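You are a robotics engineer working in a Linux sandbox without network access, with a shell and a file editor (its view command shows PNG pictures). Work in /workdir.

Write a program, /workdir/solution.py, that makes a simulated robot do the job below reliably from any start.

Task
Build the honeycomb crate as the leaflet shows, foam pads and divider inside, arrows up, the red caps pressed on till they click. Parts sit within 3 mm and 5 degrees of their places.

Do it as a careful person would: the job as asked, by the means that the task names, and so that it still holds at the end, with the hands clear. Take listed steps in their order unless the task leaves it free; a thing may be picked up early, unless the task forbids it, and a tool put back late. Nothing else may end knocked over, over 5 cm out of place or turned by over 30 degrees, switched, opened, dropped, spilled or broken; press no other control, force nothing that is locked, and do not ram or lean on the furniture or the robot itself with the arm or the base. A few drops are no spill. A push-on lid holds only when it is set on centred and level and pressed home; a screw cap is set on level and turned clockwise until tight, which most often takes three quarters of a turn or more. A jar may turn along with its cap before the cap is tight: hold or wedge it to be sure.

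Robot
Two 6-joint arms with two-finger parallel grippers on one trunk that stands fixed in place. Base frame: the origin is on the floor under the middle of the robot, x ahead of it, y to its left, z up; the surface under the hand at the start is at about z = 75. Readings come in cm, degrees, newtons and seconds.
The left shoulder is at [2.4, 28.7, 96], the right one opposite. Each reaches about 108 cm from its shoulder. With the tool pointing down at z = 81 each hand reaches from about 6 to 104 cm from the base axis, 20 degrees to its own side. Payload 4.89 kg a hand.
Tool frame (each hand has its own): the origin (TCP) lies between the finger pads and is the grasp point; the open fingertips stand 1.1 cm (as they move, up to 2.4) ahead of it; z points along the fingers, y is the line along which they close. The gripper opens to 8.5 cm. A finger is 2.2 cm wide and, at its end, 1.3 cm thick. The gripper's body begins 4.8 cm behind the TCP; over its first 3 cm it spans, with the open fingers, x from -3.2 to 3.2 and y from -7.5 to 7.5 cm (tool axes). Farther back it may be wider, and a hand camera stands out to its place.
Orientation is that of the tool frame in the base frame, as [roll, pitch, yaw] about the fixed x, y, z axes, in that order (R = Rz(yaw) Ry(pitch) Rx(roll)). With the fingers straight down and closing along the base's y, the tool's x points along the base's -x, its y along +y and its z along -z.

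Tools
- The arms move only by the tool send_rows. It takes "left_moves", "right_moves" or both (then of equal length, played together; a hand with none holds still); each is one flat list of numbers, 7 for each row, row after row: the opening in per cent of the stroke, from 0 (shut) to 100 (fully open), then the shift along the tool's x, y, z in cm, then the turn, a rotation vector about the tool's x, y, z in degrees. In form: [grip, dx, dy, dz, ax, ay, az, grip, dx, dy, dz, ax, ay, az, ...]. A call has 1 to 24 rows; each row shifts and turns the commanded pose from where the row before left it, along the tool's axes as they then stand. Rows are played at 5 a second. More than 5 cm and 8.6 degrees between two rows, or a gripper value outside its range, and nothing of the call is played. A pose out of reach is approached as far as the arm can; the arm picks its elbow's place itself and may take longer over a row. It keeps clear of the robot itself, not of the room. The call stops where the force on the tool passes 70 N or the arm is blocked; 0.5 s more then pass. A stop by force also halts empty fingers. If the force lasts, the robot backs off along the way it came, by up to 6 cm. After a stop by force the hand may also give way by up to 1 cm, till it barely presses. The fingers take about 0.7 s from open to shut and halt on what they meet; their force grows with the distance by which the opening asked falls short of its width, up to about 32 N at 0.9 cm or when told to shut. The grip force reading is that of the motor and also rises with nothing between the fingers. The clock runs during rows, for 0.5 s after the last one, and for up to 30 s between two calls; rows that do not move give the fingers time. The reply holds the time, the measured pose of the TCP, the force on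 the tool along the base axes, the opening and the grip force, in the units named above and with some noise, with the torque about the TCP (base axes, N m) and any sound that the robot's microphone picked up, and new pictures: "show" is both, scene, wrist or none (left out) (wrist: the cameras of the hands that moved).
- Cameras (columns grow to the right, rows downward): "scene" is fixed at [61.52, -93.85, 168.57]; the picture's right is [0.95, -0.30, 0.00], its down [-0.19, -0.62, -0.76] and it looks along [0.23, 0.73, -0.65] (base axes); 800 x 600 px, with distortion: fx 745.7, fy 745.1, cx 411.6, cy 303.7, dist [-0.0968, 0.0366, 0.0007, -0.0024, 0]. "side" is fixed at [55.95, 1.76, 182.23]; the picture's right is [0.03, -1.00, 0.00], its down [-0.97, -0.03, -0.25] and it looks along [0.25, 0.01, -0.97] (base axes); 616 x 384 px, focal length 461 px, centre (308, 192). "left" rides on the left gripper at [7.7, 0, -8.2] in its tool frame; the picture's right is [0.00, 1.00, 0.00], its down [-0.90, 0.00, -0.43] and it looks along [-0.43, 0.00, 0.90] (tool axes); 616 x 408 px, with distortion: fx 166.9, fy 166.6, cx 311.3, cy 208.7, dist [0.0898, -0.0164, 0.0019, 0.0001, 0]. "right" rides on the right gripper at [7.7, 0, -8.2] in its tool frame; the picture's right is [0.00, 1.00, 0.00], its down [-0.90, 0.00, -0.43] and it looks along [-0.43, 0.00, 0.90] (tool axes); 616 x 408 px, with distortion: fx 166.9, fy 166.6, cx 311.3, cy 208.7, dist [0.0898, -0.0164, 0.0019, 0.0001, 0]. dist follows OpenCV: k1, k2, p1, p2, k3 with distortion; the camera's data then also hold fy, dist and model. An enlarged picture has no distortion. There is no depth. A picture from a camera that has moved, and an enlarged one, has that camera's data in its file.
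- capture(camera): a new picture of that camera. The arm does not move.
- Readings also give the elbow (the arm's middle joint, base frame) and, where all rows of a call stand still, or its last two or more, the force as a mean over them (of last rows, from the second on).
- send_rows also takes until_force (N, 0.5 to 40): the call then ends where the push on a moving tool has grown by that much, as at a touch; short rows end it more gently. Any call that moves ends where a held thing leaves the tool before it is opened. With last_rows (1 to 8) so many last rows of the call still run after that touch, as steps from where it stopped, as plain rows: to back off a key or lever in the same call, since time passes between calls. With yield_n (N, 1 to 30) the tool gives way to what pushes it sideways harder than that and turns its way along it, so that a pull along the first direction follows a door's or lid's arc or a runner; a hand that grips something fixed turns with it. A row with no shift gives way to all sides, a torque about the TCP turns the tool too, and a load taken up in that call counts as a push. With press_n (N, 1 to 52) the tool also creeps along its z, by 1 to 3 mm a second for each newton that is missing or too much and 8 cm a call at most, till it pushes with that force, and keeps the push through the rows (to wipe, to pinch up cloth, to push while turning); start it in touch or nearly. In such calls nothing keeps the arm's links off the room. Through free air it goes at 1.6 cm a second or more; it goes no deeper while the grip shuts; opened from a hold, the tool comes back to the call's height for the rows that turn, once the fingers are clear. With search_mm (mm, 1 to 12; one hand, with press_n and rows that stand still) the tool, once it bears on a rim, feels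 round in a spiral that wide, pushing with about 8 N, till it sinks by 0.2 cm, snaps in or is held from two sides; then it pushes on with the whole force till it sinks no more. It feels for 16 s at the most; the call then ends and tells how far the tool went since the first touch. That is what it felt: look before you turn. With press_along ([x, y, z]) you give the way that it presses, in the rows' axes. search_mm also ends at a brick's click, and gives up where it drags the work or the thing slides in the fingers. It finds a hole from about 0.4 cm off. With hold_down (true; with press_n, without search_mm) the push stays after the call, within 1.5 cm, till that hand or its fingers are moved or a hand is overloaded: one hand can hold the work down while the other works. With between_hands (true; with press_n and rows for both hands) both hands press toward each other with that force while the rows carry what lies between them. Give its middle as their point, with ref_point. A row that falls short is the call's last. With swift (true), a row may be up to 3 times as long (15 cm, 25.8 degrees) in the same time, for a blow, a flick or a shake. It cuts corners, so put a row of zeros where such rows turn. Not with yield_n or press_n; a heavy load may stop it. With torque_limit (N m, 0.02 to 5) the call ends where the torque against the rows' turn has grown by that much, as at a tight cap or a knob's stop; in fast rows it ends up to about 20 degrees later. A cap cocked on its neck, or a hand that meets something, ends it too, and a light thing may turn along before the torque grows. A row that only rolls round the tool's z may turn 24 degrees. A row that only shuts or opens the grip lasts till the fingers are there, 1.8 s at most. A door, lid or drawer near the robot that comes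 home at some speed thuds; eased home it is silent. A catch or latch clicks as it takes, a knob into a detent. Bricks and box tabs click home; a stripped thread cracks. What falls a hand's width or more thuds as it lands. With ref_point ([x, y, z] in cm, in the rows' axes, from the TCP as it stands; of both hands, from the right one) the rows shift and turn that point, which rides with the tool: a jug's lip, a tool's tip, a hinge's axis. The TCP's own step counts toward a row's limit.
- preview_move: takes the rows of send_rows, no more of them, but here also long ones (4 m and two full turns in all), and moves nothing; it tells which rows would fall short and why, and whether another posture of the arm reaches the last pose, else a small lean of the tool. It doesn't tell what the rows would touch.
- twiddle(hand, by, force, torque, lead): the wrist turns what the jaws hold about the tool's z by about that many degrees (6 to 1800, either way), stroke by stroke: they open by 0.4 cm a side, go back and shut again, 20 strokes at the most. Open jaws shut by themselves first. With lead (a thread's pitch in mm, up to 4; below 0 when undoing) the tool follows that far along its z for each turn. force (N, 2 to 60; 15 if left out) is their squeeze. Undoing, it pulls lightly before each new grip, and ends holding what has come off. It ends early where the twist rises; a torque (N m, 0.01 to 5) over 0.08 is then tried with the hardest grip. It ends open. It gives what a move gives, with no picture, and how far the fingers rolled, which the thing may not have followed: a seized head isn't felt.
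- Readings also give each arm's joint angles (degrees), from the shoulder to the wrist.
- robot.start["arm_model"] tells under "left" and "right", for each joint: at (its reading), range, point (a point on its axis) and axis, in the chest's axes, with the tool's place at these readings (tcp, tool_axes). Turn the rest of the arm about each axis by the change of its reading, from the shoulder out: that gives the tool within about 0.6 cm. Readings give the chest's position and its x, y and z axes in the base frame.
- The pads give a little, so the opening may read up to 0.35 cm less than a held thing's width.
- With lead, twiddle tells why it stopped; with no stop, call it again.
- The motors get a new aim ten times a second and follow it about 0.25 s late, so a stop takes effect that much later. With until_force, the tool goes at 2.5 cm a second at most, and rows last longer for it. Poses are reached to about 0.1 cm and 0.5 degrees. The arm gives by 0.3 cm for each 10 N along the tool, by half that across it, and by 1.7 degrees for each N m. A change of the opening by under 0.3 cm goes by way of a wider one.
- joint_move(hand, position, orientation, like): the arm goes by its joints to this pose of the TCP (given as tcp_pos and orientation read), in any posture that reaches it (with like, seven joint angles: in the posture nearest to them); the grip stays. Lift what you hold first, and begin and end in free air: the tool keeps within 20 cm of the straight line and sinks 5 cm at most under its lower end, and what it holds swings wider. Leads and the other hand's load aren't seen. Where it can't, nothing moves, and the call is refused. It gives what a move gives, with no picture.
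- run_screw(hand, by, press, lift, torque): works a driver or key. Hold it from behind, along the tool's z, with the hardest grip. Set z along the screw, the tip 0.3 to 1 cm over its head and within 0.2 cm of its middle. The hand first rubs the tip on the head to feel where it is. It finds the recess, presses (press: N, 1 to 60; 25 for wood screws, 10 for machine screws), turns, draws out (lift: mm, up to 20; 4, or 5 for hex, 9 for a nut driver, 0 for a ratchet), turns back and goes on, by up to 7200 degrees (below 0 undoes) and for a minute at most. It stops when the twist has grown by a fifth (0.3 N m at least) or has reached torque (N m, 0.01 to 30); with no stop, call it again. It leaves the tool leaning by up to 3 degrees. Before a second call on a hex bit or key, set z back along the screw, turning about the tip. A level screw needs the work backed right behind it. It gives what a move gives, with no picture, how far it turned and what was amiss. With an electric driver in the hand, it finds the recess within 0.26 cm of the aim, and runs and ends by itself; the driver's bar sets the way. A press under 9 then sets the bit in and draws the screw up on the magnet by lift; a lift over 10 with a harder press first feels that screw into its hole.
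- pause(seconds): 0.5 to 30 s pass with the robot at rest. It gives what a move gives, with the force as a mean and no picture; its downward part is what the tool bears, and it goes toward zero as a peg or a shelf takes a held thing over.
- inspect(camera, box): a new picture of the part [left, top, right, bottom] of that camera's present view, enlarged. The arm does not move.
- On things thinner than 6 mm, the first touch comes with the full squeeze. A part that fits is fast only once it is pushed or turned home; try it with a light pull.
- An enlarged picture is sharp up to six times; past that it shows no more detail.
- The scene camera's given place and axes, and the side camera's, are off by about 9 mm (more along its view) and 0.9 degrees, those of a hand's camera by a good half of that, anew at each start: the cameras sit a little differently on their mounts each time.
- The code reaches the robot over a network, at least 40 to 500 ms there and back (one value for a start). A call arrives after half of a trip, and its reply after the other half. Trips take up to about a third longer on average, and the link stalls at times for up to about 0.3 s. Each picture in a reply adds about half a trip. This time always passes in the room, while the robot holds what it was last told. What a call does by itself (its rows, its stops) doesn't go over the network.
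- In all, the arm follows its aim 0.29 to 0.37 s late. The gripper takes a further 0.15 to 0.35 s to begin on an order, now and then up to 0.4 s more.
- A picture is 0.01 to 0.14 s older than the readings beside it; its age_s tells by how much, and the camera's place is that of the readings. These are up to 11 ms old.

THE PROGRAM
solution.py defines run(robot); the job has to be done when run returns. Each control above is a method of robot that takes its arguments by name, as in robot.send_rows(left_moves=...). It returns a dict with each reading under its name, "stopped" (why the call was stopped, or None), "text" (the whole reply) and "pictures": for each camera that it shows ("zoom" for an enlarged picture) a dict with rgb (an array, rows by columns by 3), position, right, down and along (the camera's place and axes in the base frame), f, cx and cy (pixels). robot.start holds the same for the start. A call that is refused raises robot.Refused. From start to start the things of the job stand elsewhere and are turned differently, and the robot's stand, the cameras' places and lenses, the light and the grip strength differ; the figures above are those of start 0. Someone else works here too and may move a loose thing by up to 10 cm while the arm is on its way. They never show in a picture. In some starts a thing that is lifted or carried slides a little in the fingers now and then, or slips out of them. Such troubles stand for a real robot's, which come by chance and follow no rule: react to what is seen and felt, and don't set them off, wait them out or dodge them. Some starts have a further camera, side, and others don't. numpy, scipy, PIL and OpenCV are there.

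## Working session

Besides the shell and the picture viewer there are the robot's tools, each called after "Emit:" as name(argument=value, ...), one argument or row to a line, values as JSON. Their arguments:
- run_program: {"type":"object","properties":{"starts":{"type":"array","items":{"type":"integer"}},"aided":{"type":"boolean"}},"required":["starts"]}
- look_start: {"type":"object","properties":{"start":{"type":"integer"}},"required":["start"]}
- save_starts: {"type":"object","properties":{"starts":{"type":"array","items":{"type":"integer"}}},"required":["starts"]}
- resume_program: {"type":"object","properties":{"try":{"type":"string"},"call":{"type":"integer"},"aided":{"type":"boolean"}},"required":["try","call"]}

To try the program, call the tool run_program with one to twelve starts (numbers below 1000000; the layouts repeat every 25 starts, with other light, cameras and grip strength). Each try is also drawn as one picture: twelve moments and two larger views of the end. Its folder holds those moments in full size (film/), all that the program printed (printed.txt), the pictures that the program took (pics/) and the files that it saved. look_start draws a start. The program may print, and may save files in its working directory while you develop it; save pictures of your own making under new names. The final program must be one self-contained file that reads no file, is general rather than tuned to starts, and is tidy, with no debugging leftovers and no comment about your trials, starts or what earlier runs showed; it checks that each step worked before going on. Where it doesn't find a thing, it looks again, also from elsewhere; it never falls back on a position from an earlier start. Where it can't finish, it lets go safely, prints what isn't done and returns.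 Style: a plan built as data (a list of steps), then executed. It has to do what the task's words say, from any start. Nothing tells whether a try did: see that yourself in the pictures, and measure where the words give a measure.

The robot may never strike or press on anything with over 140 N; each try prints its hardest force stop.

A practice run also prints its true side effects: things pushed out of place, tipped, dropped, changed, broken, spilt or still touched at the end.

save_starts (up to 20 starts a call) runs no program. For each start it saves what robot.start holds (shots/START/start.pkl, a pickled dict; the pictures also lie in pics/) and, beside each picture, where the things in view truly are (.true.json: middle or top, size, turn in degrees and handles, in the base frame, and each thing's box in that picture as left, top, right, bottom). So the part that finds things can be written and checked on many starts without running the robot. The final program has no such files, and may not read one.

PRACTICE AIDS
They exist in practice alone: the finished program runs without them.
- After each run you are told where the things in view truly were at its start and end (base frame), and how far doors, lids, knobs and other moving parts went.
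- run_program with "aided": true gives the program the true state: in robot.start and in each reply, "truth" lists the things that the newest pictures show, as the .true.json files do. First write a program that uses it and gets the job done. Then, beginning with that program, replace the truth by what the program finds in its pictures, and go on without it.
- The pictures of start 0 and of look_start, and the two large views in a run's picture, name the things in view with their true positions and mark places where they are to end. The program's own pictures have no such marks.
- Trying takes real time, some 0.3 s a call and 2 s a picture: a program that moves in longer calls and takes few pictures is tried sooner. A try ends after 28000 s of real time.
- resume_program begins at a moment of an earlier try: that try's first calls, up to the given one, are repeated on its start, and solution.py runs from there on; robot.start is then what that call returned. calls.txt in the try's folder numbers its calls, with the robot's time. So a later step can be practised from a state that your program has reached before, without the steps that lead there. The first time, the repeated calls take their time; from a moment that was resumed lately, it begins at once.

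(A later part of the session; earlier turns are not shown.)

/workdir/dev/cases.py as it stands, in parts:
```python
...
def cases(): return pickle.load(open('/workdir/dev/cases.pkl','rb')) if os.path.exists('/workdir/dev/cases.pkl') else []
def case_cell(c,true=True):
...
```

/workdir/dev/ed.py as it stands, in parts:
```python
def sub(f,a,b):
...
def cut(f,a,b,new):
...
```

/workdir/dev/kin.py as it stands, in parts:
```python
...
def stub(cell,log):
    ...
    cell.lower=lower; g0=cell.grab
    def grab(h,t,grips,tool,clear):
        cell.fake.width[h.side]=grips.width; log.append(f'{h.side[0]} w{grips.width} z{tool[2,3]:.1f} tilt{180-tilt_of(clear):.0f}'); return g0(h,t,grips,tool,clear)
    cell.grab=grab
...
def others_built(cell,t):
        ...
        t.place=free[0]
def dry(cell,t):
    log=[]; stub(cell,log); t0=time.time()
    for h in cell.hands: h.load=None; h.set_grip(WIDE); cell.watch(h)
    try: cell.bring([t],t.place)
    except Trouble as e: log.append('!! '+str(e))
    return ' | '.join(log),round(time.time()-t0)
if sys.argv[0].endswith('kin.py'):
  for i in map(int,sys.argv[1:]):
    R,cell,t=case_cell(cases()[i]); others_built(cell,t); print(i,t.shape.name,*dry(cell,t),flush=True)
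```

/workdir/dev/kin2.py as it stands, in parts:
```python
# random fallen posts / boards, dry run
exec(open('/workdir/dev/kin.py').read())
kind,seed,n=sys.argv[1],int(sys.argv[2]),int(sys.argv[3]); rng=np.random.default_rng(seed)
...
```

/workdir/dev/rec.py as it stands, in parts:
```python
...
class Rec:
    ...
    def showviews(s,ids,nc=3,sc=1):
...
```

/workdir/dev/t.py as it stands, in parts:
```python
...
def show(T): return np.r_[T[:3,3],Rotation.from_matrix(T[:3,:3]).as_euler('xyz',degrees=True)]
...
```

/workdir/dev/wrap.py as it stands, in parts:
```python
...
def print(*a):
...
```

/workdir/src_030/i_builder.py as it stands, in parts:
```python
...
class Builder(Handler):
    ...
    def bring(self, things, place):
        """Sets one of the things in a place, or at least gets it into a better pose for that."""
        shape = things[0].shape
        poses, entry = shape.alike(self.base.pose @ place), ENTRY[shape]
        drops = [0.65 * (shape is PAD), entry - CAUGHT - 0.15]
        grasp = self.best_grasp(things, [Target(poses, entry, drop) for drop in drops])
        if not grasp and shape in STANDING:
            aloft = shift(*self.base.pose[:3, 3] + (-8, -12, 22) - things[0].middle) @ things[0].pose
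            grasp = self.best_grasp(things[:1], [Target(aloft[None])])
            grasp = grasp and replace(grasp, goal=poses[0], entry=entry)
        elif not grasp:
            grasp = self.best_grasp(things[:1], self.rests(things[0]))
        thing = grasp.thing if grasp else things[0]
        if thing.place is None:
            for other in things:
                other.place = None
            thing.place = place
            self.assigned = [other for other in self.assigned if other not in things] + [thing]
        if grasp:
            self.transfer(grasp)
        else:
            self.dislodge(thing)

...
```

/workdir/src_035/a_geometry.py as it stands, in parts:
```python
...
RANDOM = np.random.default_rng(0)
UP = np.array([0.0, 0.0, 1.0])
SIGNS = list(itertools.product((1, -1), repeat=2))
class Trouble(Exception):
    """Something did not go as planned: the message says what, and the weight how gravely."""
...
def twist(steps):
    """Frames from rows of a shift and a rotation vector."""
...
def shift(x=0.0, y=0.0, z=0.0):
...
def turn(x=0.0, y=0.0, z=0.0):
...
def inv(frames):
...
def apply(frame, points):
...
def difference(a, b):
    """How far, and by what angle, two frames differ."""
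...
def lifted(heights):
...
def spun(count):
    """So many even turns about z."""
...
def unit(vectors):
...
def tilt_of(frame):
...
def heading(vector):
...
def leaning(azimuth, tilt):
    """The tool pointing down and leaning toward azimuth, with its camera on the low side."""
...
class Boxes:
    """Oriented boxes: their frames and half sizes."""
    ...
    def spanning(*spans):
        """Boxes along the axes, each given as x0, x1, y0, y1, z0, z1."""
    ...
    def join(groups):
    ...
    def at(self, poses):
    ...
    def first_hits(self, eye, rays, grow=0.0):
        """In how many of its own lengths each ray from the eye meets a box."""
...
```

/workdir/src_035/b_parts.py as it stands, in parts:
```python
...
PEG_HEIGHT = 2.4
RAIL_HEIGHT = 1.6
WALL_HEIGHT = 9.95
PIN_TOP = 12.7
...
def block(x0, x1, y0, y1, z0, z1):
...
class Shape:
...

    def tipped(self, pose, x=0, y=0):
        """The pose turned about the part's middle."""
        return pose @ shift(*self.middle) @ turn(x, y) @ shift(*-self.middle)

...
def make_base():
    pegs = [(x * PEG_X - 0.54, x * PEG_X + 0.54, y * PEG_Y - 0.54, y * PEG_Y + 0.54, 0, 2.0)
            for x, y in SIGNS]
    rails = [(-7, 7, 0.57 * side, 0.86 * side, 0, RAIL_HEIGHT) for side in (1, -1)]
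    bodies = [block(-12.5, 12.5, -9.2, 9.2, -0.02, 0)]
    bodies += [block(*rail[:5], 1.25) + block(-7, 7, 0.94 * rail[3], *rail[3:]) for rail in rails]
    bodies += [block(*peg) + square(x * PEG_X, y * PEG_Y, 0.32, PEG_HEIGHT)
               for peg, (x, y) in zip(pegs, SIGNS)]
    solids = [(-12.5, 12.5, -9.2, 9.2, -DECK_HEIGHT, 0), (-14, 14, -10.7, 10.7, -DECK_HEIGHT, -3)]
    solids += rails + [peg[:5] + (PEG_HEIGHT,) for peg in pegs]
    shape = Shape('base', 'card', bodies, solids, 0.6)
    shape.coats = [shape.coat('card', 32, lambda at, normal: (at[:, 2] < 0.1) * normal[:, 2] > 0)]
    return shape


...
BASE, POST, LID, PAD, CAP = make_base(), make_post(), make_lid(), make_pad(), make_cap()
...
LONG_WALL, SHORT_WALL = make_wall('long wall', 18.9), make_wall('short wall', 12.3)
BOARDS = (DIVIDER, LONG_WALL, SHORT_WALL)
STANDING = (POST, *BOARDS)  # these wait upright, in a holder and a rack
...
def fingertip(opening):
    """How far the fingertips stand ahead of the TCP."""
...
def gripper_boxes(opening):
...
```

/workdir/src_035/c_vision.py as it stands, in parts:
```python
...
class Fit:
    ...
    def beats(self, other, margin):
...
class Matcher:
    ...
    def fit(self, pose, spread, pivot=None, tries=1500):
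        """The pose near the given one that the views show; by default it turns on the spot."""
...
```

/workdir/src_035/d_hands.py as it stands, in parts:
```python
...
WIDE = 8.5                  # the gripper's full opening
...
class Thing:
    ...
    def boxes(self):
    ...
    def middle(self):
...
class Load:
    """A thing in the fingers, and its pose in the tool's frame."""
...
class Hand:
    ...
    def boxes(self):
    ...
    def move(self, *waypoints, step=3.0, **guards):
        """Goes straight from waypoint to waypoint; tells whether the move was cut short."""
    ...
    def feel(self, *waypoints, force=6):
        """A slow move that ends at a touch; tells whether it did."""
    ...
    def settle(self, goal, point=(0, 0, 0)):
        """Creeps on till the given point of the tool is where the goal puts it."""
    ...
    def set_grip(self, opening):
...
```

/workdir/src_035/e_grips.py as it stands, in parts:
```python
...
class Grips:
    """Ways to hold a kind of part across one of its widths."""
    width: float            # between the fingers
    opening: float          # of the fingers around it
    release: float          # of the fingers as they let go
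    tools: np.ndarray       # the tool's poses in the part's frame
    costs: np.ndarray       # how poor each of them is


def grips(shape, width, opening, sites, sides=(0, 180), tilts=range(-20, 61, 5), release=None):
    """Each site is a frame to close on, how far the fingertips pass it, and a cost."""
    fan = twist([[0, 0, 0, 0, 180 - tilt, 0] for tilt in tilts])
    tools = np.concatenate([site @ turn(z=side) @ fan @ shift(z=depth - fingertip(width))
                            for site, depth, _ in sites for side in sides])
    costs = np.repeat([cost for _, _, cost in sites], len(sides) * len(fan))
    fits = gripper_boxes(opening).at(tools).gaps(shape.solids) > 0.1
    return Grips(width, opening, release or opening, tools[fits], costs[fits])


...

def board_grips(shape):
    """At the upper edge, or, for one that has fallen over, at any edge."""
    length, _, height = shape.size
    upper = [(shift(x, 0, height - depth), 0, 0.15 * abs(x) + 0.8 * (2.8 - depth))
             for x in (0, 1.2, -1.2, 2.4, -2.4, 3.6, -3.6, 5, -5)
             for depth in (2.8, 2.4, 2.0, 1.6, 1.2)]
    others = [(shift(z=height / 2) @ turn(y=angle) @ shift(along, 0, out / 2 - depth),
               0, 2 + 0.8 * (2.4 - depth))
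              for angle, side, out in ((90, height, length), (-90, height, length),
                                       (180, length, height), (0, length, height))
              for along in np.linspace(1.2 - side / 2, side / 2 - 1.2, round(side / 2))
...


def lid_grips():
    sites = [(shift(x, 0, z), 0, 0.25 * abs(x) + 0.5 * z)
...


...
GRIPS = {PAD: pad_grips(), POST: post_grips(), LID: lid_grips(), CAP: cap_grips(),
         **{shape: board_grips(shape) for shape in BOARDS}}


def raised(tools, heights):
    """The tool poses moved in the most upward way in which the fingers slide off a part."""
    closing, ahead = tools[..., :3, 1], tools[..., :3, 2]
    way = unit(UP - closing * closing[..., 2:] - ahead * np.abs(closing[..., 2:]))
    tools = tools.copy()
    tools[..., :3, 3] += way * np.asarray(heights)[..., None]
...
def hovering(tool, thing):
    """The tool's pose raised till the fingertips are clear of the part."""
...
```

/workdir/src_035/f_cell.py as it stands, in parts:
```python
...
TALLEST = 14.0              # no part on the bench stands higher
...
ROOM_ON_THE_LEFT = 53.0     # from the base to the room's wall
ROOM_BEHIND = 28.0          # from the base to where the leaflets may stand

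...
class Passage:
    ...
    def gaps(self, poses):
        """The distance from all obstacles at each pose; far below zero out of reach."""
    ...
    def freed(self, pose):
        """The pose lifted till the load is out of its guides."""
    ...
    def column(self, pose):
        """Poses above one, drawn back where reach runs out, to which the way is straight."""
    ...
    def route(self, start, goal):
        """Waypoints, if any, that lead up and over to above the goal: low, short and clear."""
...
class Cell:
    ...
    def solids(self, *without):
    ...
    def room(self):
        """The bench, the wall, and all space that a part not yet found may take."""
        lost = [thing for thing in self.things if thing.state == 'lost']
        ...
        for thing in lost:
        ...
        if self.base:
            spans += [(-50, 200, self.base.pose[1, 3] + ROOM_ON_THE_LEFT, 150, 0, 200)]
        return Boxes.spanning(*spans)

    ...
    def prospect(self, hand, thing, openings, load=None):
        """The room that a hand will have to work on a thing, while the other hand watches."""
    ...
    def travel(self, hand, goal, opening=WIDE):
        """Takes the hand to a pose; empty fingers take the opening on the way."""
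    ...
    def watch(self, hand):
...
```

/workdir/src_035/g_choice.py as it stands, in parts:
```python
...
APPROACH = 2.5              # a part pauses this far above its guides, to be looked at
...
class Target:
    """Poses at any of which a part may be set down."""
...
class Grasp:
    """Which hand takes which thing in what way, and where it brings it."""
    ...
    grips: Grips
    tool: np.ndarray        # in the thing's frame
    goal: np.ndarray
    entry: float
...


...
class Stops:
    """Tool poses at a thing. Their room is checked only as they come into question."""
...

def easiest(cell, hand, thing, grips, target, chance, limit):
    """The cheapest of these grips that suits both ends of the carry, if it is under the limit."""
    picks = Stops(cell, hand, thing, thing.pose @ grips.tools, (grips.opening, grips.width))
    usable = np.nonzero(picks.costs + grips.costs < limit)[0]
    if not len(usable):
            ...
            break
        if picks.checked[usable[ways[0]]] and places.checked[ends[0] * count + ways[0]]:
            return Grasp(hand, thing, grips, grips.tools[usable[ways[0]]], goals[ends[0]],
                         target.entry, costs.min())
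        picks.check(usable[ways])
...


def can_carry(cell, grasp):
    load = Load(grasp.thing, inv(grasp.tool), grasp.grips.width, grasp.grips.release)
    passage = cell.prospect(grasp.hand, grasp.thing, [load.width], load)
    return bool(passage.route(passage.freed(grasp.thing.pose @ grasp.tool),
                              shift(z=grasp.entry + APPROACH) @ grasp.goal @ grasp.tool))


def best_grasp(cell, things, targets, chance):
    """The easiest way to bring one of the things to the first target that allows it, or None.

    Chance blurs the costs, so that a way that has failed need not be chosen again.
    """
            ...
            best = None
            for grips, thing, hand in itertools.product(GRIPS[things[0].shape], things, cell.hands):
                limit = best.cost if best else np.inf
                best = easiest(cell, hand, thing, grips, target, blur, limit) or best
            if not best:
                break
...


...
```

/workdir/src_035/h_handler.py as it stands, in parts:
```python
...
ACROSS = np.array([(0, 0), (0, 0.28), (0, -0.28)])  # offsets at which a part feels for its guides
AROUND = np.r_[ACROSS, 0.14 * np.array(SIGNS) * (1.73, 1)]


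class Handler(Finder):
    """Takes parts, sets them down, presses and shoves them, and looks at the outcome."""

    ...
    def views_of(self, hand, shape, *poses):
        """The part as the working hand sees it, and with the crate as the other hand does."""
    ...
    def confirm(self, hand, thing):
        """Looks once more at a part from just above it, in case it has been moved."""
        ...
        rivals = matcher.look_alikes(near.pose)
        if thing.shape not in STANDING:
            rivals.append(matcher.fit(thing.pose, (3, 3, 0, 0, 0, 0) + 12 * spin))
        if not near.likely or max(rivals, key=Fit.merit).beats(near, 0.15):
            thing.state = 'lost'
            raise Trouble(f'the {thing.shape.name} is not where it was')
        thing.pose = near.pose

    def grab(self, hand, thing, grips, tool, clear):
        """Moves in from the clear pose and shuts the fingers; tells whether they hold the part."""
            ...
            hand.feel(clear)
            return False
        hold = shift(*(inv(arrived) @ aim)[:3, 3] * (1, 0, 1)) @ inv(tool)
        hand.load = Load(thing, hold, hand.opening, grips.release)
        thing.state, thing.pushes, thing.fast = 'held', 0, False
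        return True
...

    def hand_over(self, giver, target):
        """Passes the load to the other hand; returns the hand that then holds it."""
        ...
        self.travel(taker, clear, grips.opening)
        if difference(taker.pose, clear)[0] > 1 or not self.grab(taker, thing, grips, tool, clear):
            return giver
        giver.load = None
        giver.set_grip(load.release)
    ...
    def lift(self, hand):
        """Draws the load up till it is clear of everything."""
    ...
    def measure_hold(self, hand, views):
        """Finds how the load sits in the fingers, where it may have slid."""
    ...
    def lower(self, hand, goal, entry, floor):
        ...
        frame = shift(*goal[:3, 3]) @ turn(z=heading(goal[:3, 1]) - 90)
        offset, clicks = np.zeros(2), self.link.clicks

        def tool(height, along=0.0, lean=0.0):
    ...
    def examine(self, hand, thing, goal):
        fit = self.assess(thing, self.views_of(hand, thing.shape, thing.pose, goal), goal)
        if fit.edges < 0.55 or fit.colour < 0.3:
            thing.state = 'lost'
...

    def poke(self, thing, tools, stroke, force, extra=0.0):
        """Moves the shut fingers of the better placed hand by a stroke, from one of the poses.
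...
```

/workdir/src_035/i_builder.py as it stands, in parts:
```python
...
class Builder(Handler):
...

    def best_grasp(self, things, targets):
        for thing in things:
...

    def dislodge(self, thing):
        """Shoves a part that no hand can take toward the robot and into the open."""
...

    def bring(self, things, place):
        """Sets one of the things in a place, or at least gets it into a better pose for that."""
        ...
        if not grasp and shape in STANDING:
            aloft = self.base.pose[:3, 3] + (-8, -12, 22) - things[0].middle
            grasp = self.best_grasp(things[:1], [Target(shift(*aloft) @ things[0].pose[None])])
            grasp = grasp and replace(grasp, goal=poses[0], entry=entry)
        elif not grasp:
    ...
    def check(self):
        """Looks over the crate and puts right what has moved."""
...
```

View /tmp/m2.png

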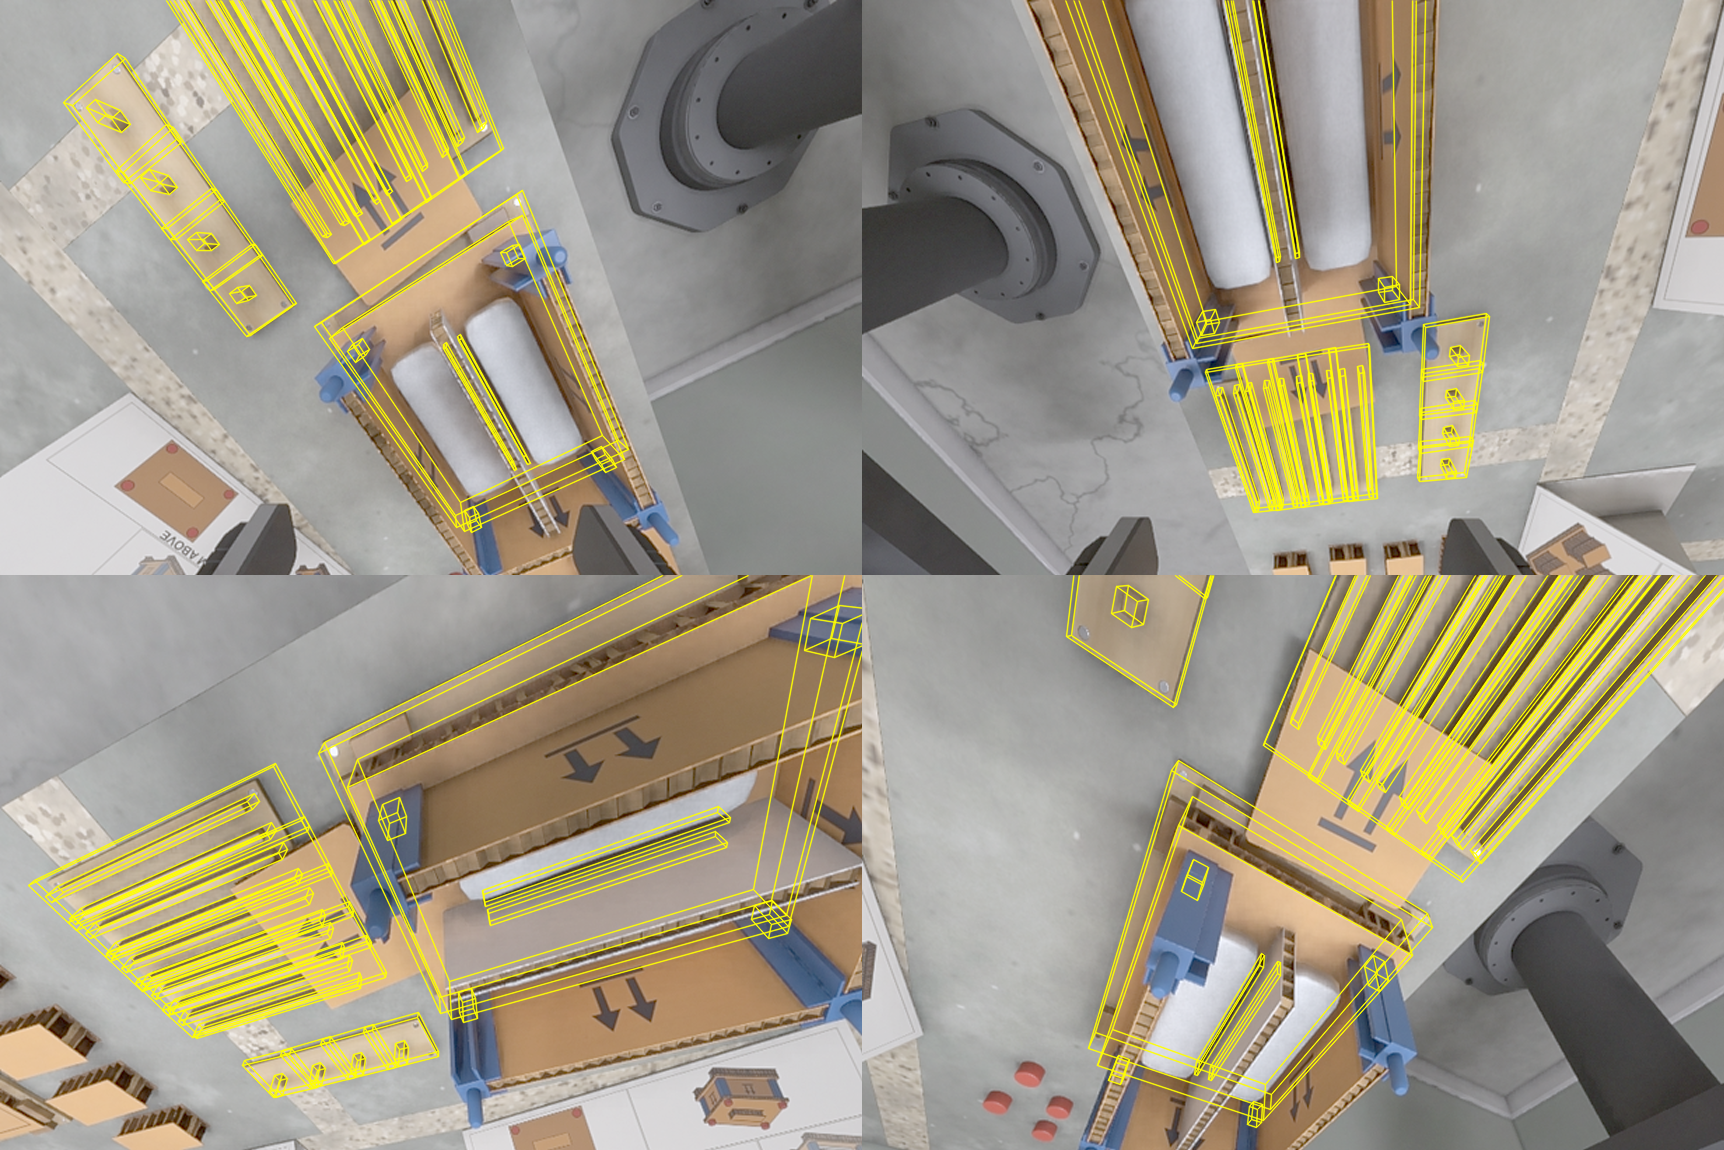

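```bash
cd /workdir; cat > /tmp/e1.py <<'E'
exec(open('/workdir/dev/ed.py').read())
B,E_,F,G,H,I='src/b_parts.py','src/e_grips.py','src/f_cell.py','src/g_choice.py','src/h_handler.py','src/i_builder.py'
sub(B,'''    def tipped(self, pose, x=0, y=0):
        """The pose turned about the part's middle."""
        return pose @ shift(*self.middle) @ turn(x, y) @ shift(*-self.middle)''','''    def tipped(self, pose, *angles):
        """The pose turned about the part's middle."""
        return pose @ shift(*self.middle) @ turn(*angles) @ shift(*-self.middle)''')
sub(B,'''RAIL_HEIGHT = 1.6
''','''RAIL_HEIGHT = 1.6           # of the base's rails
RACK_HEIGHT = 1.2           # of the rack's rails
''')
sub(F,"0, RAIL_HEIGHT) for side","0, RACK_HEIGHT) for side")
sub(F,'''ROOM_BEHIND =''','''ROOM_ON_THE_RIGHT = 48.0    # from the base to the things of another job
ROOM_BEHIND =''')
sub(F,'''        """The bench, the wall, and all space that a part not yet found may take."""''','''        """The bench, what borders on it, and all space that a part not yet found may take."""''')
sub(F,'''            spans += [(-50, 200, self.base.pose[1, 3] + ROOM_ON_THE_LEFT, 150, 0, 200)]''','''            y = self.base.pose[1, 3]
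            spans += [(-50, 200, y + ROOM_ON_THE_LEFT, 150, 0, 200),
                      (self.front, 200, -150, y - ROOM_ON_THE_RIGHT, 0, self.bench + TALLEST)]''')
# grips
sub(E_,'''    costs: np.ndarray       # how poor each of them is
''','''    costs: np.ndarray       # how poor each of them is
    approaches: np.ndarray  # the same poses before the fingers shut
''')
sub(E_,"tools[fits], costs[fits])","tools[fits], costs[fits], tools[fits])")
cut(E_,'def board_grips(shape):','def lid_grips','''def rim(shape):
    """Frames all around the edge of a board, with their z pointing out of it."""
    length, _, height = shape.size
    return [shift(z=height / 2) @ turn(y=angle) @ shift(along, 0, out / 2)
            for angle, side, out in ((90, height, length), (-90, height, length),
                                     (180, length, height), (0, length, height))
            for along in np.linspace(1.2 - side / 2, side / 2 - 1.2, round(side / 2))]


def board_grips(shape):
    """At the upper edge, or, for one that has fallen over, at any edge."""
    upper = [(shift(x, 0, shape.size[2] - depth), 0, 0.15 * abs(x) + 0.8 * (2.8 - depth))
             for x in (0, 1.2, -1.2, 2.4, -2.4, 3.6, -3.6, 5, -5)
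             for depth in (2.8, 2.4, 2.0, 1.6, 1.2)]
    others = [(edge @ shift(z=-depth), 0, 2 + 0.8 * (2.4 - depth))
              for edge in rim(shape) for depth in (2.4, 1.3)]
    return [grips(shape, 1.0, 2.0, upper),
            grips(shape, 1.0, 2.4, others, tilts=range(-80, 81, 10), release=2.0)]


def prying_grips(shape):
    """For a board that lies flat: a finger slants under its edge, and shutting tips it up."""
    opening, ways = 5.0, []
    for edge, side, under, slant, depth in itertools.product(
            rim(shape), (0, 180), (1, -1), (30, 45, 55), (1.7, 1.2)):
        facing = edge @ turn(z=side) @ turn(y=180)
        slanted = facing @ shift(y=0.5 * under) @ turn(x=-slant * under)
        ways.append((facing @ shift(z=depth - fingertip(1.0)),
                     7 - depth + 0.2 * np.linalg.norm(edge[:3, 3] - shape.middle),
                     slanted @ shift(0, (0.25 - opening / 2) * under, depth - fingertip(opening))))
    return Grips(1.0, opening, 2.0, *map(np.array, zip(*ways)))


''')
sub(E_,'''         **{shape: board_grips(shape) for shape in BOARDS}}
''','''         **{shape: board_grips(shape) for shape in BOARDS}}
PRYING = {shape: prying_grips(shape) for shape in BOARDS}


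def grips_for(thing):
    lying = thing.shape in BOARDS and abs(thing.pose[2, 1]) > 0.6
    return GRIPS[thing.shape] + ([PRYING[thing.shape]] if lying else [])
''')
# choice
sub(G,'''    tool: np.ndarray        # in the thing's frame
''','''    tool: np.ndarray        # in the thing's frame, as it is held
    approach: np.ndarray    # and before the fingers shut
''')
sub(G,'''    picks = Stops(cell, hand, thing, thing.pose @ grips.tools, (grips.opening, grips.width))
''','''    picks = pick_stops(cell, hand, thing, grips, thing.pose @ grips.approaches)
''')
sub(G,'''def easiest(''','''def pick_stops(cell, hand, thing, grips, tools):
    return Stops(cell, hand, thing, tools, np.linspace(grips.width, grips.opening, 3))


def can_take(cell, thing, pose):
    """Whether a part would offer some of its grips to a hand, were it at the pose."""
    for grips, hand in itertools.product(grips_for(thing), cell.hands):
        picks = pick_stops(cell, hand, thing, grips, pose @ grips.approaches)
        some = RANDOM.permutation(np.nonzero(~picks.checked)[0])[:150]
        picks.check(some)
        if np.isfinite(picks.costs[some]).any():
            return True
    return False


def easiest(''')
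sub(G,'''        if picks.checked[usable[ways[0]]] and places.checked[ends[0] * count + ways[0]]:
            return Grasp(hand, thing, grips, grips.tools[usable[ways[0]]], goals[ends[0]],
                         target.entry, costs.min())''','''        best = usable[ways[0]]
        if picks.checked[best] and places.checked[ends[0] * count + ways[0]]:
            return Grasp(hand, thing, grips, grips.tools[best], grips.approaches[best],
                         goals[ends[0]], target.entry, costs.min())''')
cut(G,'def can_carry','def best_grasp','''def can_carry(cell, grasp):
    """Whether the hand gets down to the part, and with it to its goal."""
    hand, thing, grips = grasp.hand, grasp.thing, grasp.grips
    load = Load(thing, inv(grasp.tool), grips.width, grips.release)
    start, passage = thing.pose @ grasp.approach, cell.prospect(hand, thing, [load.width], load)
    return (cell.prospect(hand, None, [grips.opening]).column(hovering(start, thing))
            and passage.route(passage.freed(start),
                              shift(z=grasp.entry + APPROACH) @ grasp.goal @ grasp.tool))


''')
sub(G,'''            for grips, thing, hand in itertools.product(GRIPS[things[0].shape], things, cell.hands):
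                limit = best.cost if best else np.inf
                best = easiest(cell, hand, thing, grips, target, blur, limit) or best
''','''            offers = [(grips, thing) for thing in things for grips in grips_for(thing)]
            offers.sort(key=lambda offer: offer[0].costs.min())
            for (grips, thing), hand in itertools.product(offers, cell.hands):
                limit = best.cost if best else np.inf
                best = easiest(cell, hand, thing, grips, target, blur, limit) or best
''')
# handler
sub(H,'''AROUND = np.r_[ACROSS, 0.14 * np.array(SIGNS) * (1.73, 1)]
''','''AROUND = np.r_[ACROSS, 0.14 * np.array(SIGNS) * (1.73, 1)]
SLANTS = twist([[0, 0, 0, x, y, 0] for x in range(-36, 37, 12) for y in range(-30, 31, 15)])
POKING = (spun(4)[:, None] @ leaning(0, 0) @ SLANTS).reshape(-1, 4, 4)  # attitudes of shut fingers
TIPS = np.array([apply(tool, block(-1.1, 1.1, -0.72, 0.72, 1.4, 2.4)) for tool in POKING])
''')
sub(H,'''        if thing.shape not in STANDING:
            rivals.append(matcher.fit(thing.pose, (3, 3, 0, 0, 0, 0) + 12 * spin))
        if not near.likely or max(rivals, key=Fit.merit).beats(near, 0.15):
''','''        if thing.shape not in STANDING:
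            rivals.append(matcher.fit(thing.pose, (3, 3, 0, 0, 0, 0) + 12 * spin))
        seen = near.likely if thing.shape in STANDING else near.good
        if not seen or max(rivals, key=Fit.merit).beats(near, 0.15):
''')
cut(H,'    def grab(','    def hand_over','''    def grab(self, hand, thing, grips, aim, tool, clear):
        """Moves in from the clear pose and shuts the fingers; tells whether they hold the part."""
        hand.settle(clear)
        if not hand.feel(shift(*0.3 * unit((clear - aim)[:3, 3])) @ aim):
            hand.settle(aim)
        arrived = hand.pose
        if difference(arrived, aim)[0] < 0.35:
            hand.set_grip(0)
            lying, held = (apply(at, thing.shape.vertices) for at in (thing.pose, aim @ inv(tool)))
            rise = (lying - held)[held[:, 2].argmin()]
            if rise[2] > 1:     # a part that is pried up turns about its far edge
                hand.feel(shift(*rise) @ hand.pose, force=15)
        if abs(hand.opening - grips.width) > 0.45:
            hand.set_grip(grips.opening)
            hand.feel(raised(hand.pose, difference(clear, aim)[0]))
            return False
        hold = shift(*(inv(arrived) @ aim)[:3, 3] * (1, 0, 1)) @ inv(tool)
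        hand.load = Load(thing, hold, hand.opening, grips.release)
        thing.state, thing.pushes, thing.fast = 'held', 0, False
        return True

    def pick(self, grasp):
        hand, thing = grasp.hand, grasp.thing
        self.watch(self.other(hand))
        self.travel(hand, hovering(thing.pose @ grasp.approach, thing), grasp.grips.opening)
        self.confirm(hand, thing)
        aim = thing.pose @ grasp.approach
        if not self.grab(hand, thing, grasp.grips, aim, grasp.tool, hovering(aim, thing)):
            thing.state = 'lost'
            raise Trouble(f'the fingers did not get hold of the {thing.shape.name}')
        self.lift(hand)

''')
sub(H,"            hand.feel(raised(hand.pose, difference(clear, aim)[0]))\n","            hand.feel(shift(*(clear - aim)[:3, 3]) @ hand.pose)\n")
sub(H,'''        if difference(taker.pose, clear)[0] > 1 or not self.grab(taker, thing, grips, tool, clear):
            return giver
''','''        there = difference(taker.pose, clear)[0] < 1
        if not (there and self.grab(taker, thing, grips, aim, tool, clear)):
            return giver
''')
sub(H,"        offset, clicks = np.zeros(2), self.link.clicks\n","        offset, misses, clicks = np.zeros(2), 0, self.link.clicks\n")
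sub(H,'''                    break
            else:
                return False
''','''                    break
                misses += 1
            else:
                return False
        if misses and shape in BOARDS:  # an end that was caught may have turned it in the fingers
            self.measure_hold(hand, self.views_of(hand, shape, hand.pose @ hold))
            if difference(hold, hand.load.hold)[1] > 3:
                return False
''')
sub(H,"        if fit.edges < 0.55 or fit.colour < 0.3:","        if fit.edges < (0.55 if thing.shape is CAP else 0.63) or fit.colour < 0.3:")
cut(H,'    def poke(',None,'''    def point_at(self, thing, tools, way, costs=0.0):
        """Takes the shut fingers of the better placed hand to one of the poses, to go on by a way.

        Returns that hand, or nothing if neither has room.
        """
        thing.pushes += 1
        choices, shares = [], np.linspace(0, 1, 1 + math.ceil(np.linalg.norm(way) / 2.5))
        for hand in self.hands:
            total = costs + RANDOM.uniform(0, self.chance, len(tools))
            for share in shares:
                stops = Stops(self, hand, thing, shift(*share * way) @ tools, [0])
                stops.check(np.nonzero(np.isfinite(total))[0])
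                total += stops.costs / len(shares)
            choices.append((total.min(), hand, tools[total.argmin()]))
        cost, hand, start = min(choices, key=lambda choice: choice[0])
        if cost == np.inf:
            return None
        self.watch(self.other(hand))
        self.travel(hand, hovering(start, thing), 0)
        if not hand.feel(start):
            hand.settle(start)
        return hand

    def back_off(self, hand, thing, way):
        """Takes the fingers from a part that they have pushed in the given direction."""
        hand.feel(shift(*-0.6 * unit(way)) @ hand.pose, force=20)
        hand.feel(raised(hovering(hand.pose, thing), 1), force=10)

    def press(self, thing, goal):
        """Pushes a part home, and feels how far down it is then."""
        top, home = (apply(pose, (0, 0, thing.shape.size[2])) for pose in (thing.pose, goal))
        tools = shift(*top + 0.6 * UP) @ spun(24) @ leaning(0, 0) @ shift(z=-fingertip(0))
        clicks = self.link.clicks
        hand = self.point_at(thing, tools, np.zeros(3))
        if hand:
            hand.feel(shift(z=home[2] - top[2] - 1.8) @ hand.pose, force=25)
            height = hand.pose[2, 3] - fingertip(0) - home[2]
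            thing.fast = self.link.clicks > clicks or abs(height) < 0.3
            self.back_off(hand, thing, -UP)
            self.examine(hand, thing, goal)

    def shove(self, thing, way, aside=0.0):
        """Slides a part by a level vector, pushing so far aside of its middle; returns the hand."""
        frame = shift(*thing.middle) @ turn(z=heading(way))
        outline = apply(inv(frame) @ thing.pose, thing.shape.vertices)
        near = outline[np.abs(outline[:, 1] - aside) < np.abs(outline[:, 1] - aside).min() + 3]
        face = near[near[:, 0] < near[:, 0].min() + 0.6]
        tools = POKING.copy()
        tools[:, :3, 3] = np.c_[face[:, 0].min() - 0.6 - TIPS[..., 0].max(1),
                                aside - TIPS[..., 1].mean(1), -TIPS[..., 2].min(1)]
        top, stroke = face[:, 2].max(), way + 0.6 * unit(way)
        levels = np.linspace(max(outline[:, 2].min() + 0.35, top - 1.65), top - 0.15, 4)
        costs = levels[:, None] + 2 * POKING[:, 0, 2].clip(max=0) ** 2
        hand = self.point_at(thing, (frame @ lifted(levels)[:, None] @ tools).reshape(-1, 4, 4),
                             stroke, costs.ravel())
        if hand:
            hand.feel(shift(*stroke) @ hand.pose, force=8)
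            thing.pose = shift(*way) @ thing.pose
            self.back_off(hand, thing, way)
        return hand

    def drag(self, thing, spots, way, costs):
        """Presses on a part at one of the spots and draws it by a level vector, if there is room."""
        tools = shift(z=0.6) @ turn(z=heading(way)) @ POKING
        tips = tools[:, :3, :3] @ np.array(block(-1.1, 1.1, -0.72, 0.72, 2.4, 2.4)).T
        low = tips[:, 2:] < tips[:, 2:].min(2, keepdims=True) + 0.05
        tools[:, :3, 3] -= (tips * low).sum(2) / low.sum(2)
        tools = (twist(np.pad(spots, ((0, 0), (0, 3))))[:, None] @ tools).reshape(-1, 4, 4)
        apart = gripper_boxes(0).at(tools).gaps(thing.boxes, far=0.5) > 0.1
        hand = self.point_at(thing, tools, way, np.where(apart, np.repeat(costs, len(POKING)), np.inf))
        if hand:
            if hand.feel(shift(z=-1.8) @ hand.pose, force=3):
                hand.move(shift(*way + 0.3 * unit(way)) @ hand.pose, step=0.5, until_force=12,
                          press_n=4, press_along=(-hand.pose[2, :3]).tolist())
            thing.pose, thing.state = shift(*way) @ thing.pose, 'lost'
            self.back_off(hand, thing, -UP)
        return hand

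''')
# builder
cut(I,'    def dislodge(','    def bring(self','''    def straighten(self, thing):
        """Stands up a post or a board that leans over in its holder; tells whether it has."""
        shape, foot = thing.shape, thing.pose[:3, 3]
        in_holder = any((np.abs(apply(inv(other.home), foot)) < (8, 0.8, 0.8)).all()
                        for other in self.things if other.shape in STANDING)
        if not (shape in STANDING and in_holder and 4 < tilt_of(thing.pose) < 22):
            return False
        top = apply(thing.pose, (0, 0, shape.size[2]))
        way = (foot - top) * (1, 1, 0)
        steps = np.array([(0, 0.3), (0, 0.6)] if shape is POST else
                         list(itertools.product((0, 2, -2, 4, -4), (0.4, 0.7))))
        spots = top + steps @ [thing.pose[:3, 0], unit(way)] + 0.1 * UP
        pose = shift(*foot) @ turn(z=heading(thing.pose[:3, 0]))
        if not self.drag(thing, spots, way, 0.1 * np.abs(steps).sum(1)):
            return False
        thing.pose = pose
        return True

    def stays_up(self, thing, poses):
        """At which poses a board is borne wherever it is now; others may come down as they will."""
        length, _, height = thing.shape.size
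        ground, borne = Boxes.join([self.room(), *self.solids(thing)]), np.ones(len(poses), bool)
        for i, j in SIGNS * (thing.shape in BOARDS):
            quarter = Boxes.spanning((i, i * length / 2, -0.5, 0.5, height / 2 + j, height * (j > 0)))
            now, *then = quarter.at(shift(z=-0.5) @ [thing.pose, *poses]).gaps(ground) < 0
            borne &= np.array(then) >= now
        return borne

    def ways_out(self, thing):
        """Level vectors by which a part can slide; first those that let a hand get at it."""
        axes = thing.pose[:3, :3].T[[0, 2]]
        frames = turn(z=heading(axes[np.abs(axes[:, 2]).argmin()])), self.base.pose
        others, ways = Boxes.join(self.solids(thing)), []
        for direction in np.concatenate([frame @ spun(8) for frame in frames])[:, :3, 0]:
            steps = np.outer(np.arange(0, 15, 0.75), direction * (1, 1, 0))
            poses = twist(np.pad(steps, ((0, 0), (0, 3)))) @ thing.pose
            room = thing.shape.solids.at(shift(z=0.5) @ poses).gaps(others)
            ahead, aside, _ = (thing.middle + steps - self.base.pose[:3, 3]).T
            outside = np.max([-10 - ahead, ahead - 17, -40 - aside, aside - 40], axis=0)
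            free = np.cumprod((room > min(room[0], 0) - 0.15) & (outside <= max(outside[0], 0)))
            usable = np.nonzero(free & self.stays_up(thing, poses))[0][2:]
            best = next((min(index + 1, usable[-1]) for index in usable[::-2][::-1]
                         if can_take(self, thing, poses[index])), None)
            if best is not None:
                ways.append((0.2 * best, steps[best]))
            elif len(usable) > 2:
                best = usable[room[usable].argmax()]
                ways.append((20 - min(room[best], 3) - 0.2 * best, steps[best]))
        ways.sort(key=lambda way: way[0] + RANDOM.uniform(0, 0.1 + 5 * self.chance))
        return [way for _, way in ways]

    def dislodge(self, thing):
        """Makes room for the fingers: stands up what leans, or drags the part into the open."""
        for other in sorted(self.things, key=lambda other: difference(other.pose, thing.pose)[0]):
            near = np.linalg.norm(other.middle - thing.middle) < 14
            if near and other.state == 'loose' and other.pushes < 2 and self.straighten(other):
                return
        shape = thing.shape
        inside = shape.middle + shape.size * RANDOM.uniform(-0.4, 0.4, (24, 3))
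        spots = np.array([point + (20 - thing.boxes.first_hits(point + 20 * UP, -UP[None])) * UP
                          for point in apply(thing.pose, np.r_[inside, [shape.middle]])])
        spots = spots[np.isfinite(spots).all(1)]
        for way in self.ways_out(thing)[:8]:
            along, aside, _ = np.abs((spots - thing.middle) @ turn(z=heading(way))[:3, :3]).T
            if self.drag(thing, spots, way, 0.2 * along + 0.6 * aside):
                return
        raise Trouble(f'no hand can get at the {shape.name}')

''')
sub(I,'''            aloft = self.base.pose[:3, 3] + (-8, -12, 22) - things[0].middle
            grasp = self.best_grasp(things[:1], [Target(shift(*aloft) @ things[0].pose[None])])
''','''            aloft = shift(*self.base.pose[:3, 3] + (-8, -12, 22) - things[0].middle)
            tipped = [shape.tipped(things[0].pose, x, 0, z)
                      for x, z in ((0, 0), (45, 0), (-45, 0), (0, 45), (0, -45))]
            grasp = self.best_grasp(things[:1], [Target(aloft @ tipped)])
''')
E
python3 /tmp/e1.py && sed -i 's/def grab(h,t,grips,tool,clear):/def grab(h,t,grips,aim,tool,clear):/; s/return g0(h,t,grips,tool,clear)/return g0(h,t,grips,aim,tool,clear)/' dev/kin.py && python3 - <<'E'
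s=open('/workdir/dev/kin.py').read()
s=s[:s.index('def dry(')]+'''def dry(cell,t):
    log=[]; stub(cell,log); t0=time.time(); d0=cell.drag
    def drag(th,spots,way,costs):
        h=d0(th,spots,way,costs); log.append(f'drag {th.shape.name} {way.round(1)[:2]} {h and h.side[0]}'+(f' tilt{180-tilt_of(h.pose):.0f}' if h else ''))
        if h: th.state='loose'
        return h
    cell.drag=drag
    for h in cell.hands: h.load=None; h.set_grip(WIDE); cell.watch(h)
    for k in range(4):
        try: cell.bring([t],t.place)
        except Trouble as e: log.append('!! '+str(e)); break
        if log[-1].startswith('set'): break
        cell.moves+=1
    return ' | '.join(log),round(time.time()-t0)
def clear_rack(cell,t):
    if t.shape is SHORT_WALL:
        for u in cell.things:
            if u.shape in BOARDS and u is not t and u.state=='loose' and tilt_of(u.pose)<20: u.state='gone'
if sys.argv[0].endswith('kin.py'):
  for i in map(int,sys.argv[1:]):
    R,cell,t=case_cell(cases()[i]); others_built(cell,t); clear_rack(cell,t); print(i,t.shape.name,*dry(cell,t),flush=True)
'''
open('/workdir/dev/kin.py','w').write(s)
E
(timeout 560 python3 dev/kin.py 17 25 26 45 39 38 > /tmp/k1.txt 2>&1 &); timeout 560 python3 dev/kin.py 29 31 33 52 22 55; sleep 5; cat /tmp/k1.txt
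```

```text
29 post drag post [0.2 3. ] r tilt0 | r w3.1 z1.6 tilt1 | l w3.1 z8.6 tilt19 | set l floor 0.0 12
31 post drag post [3. 0.] r tilt0 | r w3.1 z1.6 tilt0 | l w3.1 z8.7 tilt37 | set l floor 0.0 18
33 post !! no hand can get at the post 2
52 post drag post [ 3. -0.] r tilt0 | drag post [-1.4 -0.6] r tilt0 | r w4.15 z3.7 tilt10 | l w3.1 z8.7 tilt86 | set l floor 0.0 11
22 post r w1.0 z11.4 tilt2 | l w3.1 z1.3 tilt8 | r w3.1 z8.7 tilt34 | set r floor 0.0 6
55 post r w3.1 z8.7 tilt18 | set r floor 0.0 1
17 short wall drag short wall [-4.2  4.2] r tilt0 | r w1.0 z-1.2 tilt35 | l w1.0 z9.8 tilt102 | set l floor 0.0 30sol:2375: RuntimeWarning: invalid value encountered in multiply
```

```bash
sleep 100; cat /tmp/k1.txt; cd /workdir; cat > /tmp/a.py <<'E'
exec(open('/workdir/dev/kin.py').read())
R,cell,t=case_cell(cases()[33]); print(show(t.pose),t.middle); print(cell.ways_out(t))
R.showviews(cases()[33]['views'],2)
E
python3 /tmp/a.py
```

```text
17 short wall drag short wall [-4.2  4.2] r tilt0 | r w1.0 z-1.2 tilt35 | l w1.0 z9.8 tilt102 | set l floor 0.0 30
25 short wall drag short wall [-0.1  3.7] r tilt0 | drag short wall [1.  1.1] r tilt0 | r w1.0 z-1.2 tilt46 | l w1.0 z9.5 tilt101 | set l floor 0.0 40
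sol:973: UserWarning: Gimbal lock detected. Setting third angle to zero since it is not possible to uniquely determine all angles.
26 short wall drag short wall [ 0.  -3.7] r tilt0 | r w1.0 z8.8 tilt23 | set r floor 5.5 14
45 short wall drag short wall [3.7 0.4] r tilt0 | r w1.0 z11.1 tilt34 | set r floor 1.4 12
39 short wall r w1.0 z5.0 tilt63 | set r floor 9.0 5
38 long wall drag long wall [0.  1.5] l tilt12 | l w1.0 z11.1 tilt63 | set l floor 0.0 12
[ 70.502 -10.113  75.866  -9.024 -71.266 101.256] [ 70.101 -15.985  78.373]
[]
```

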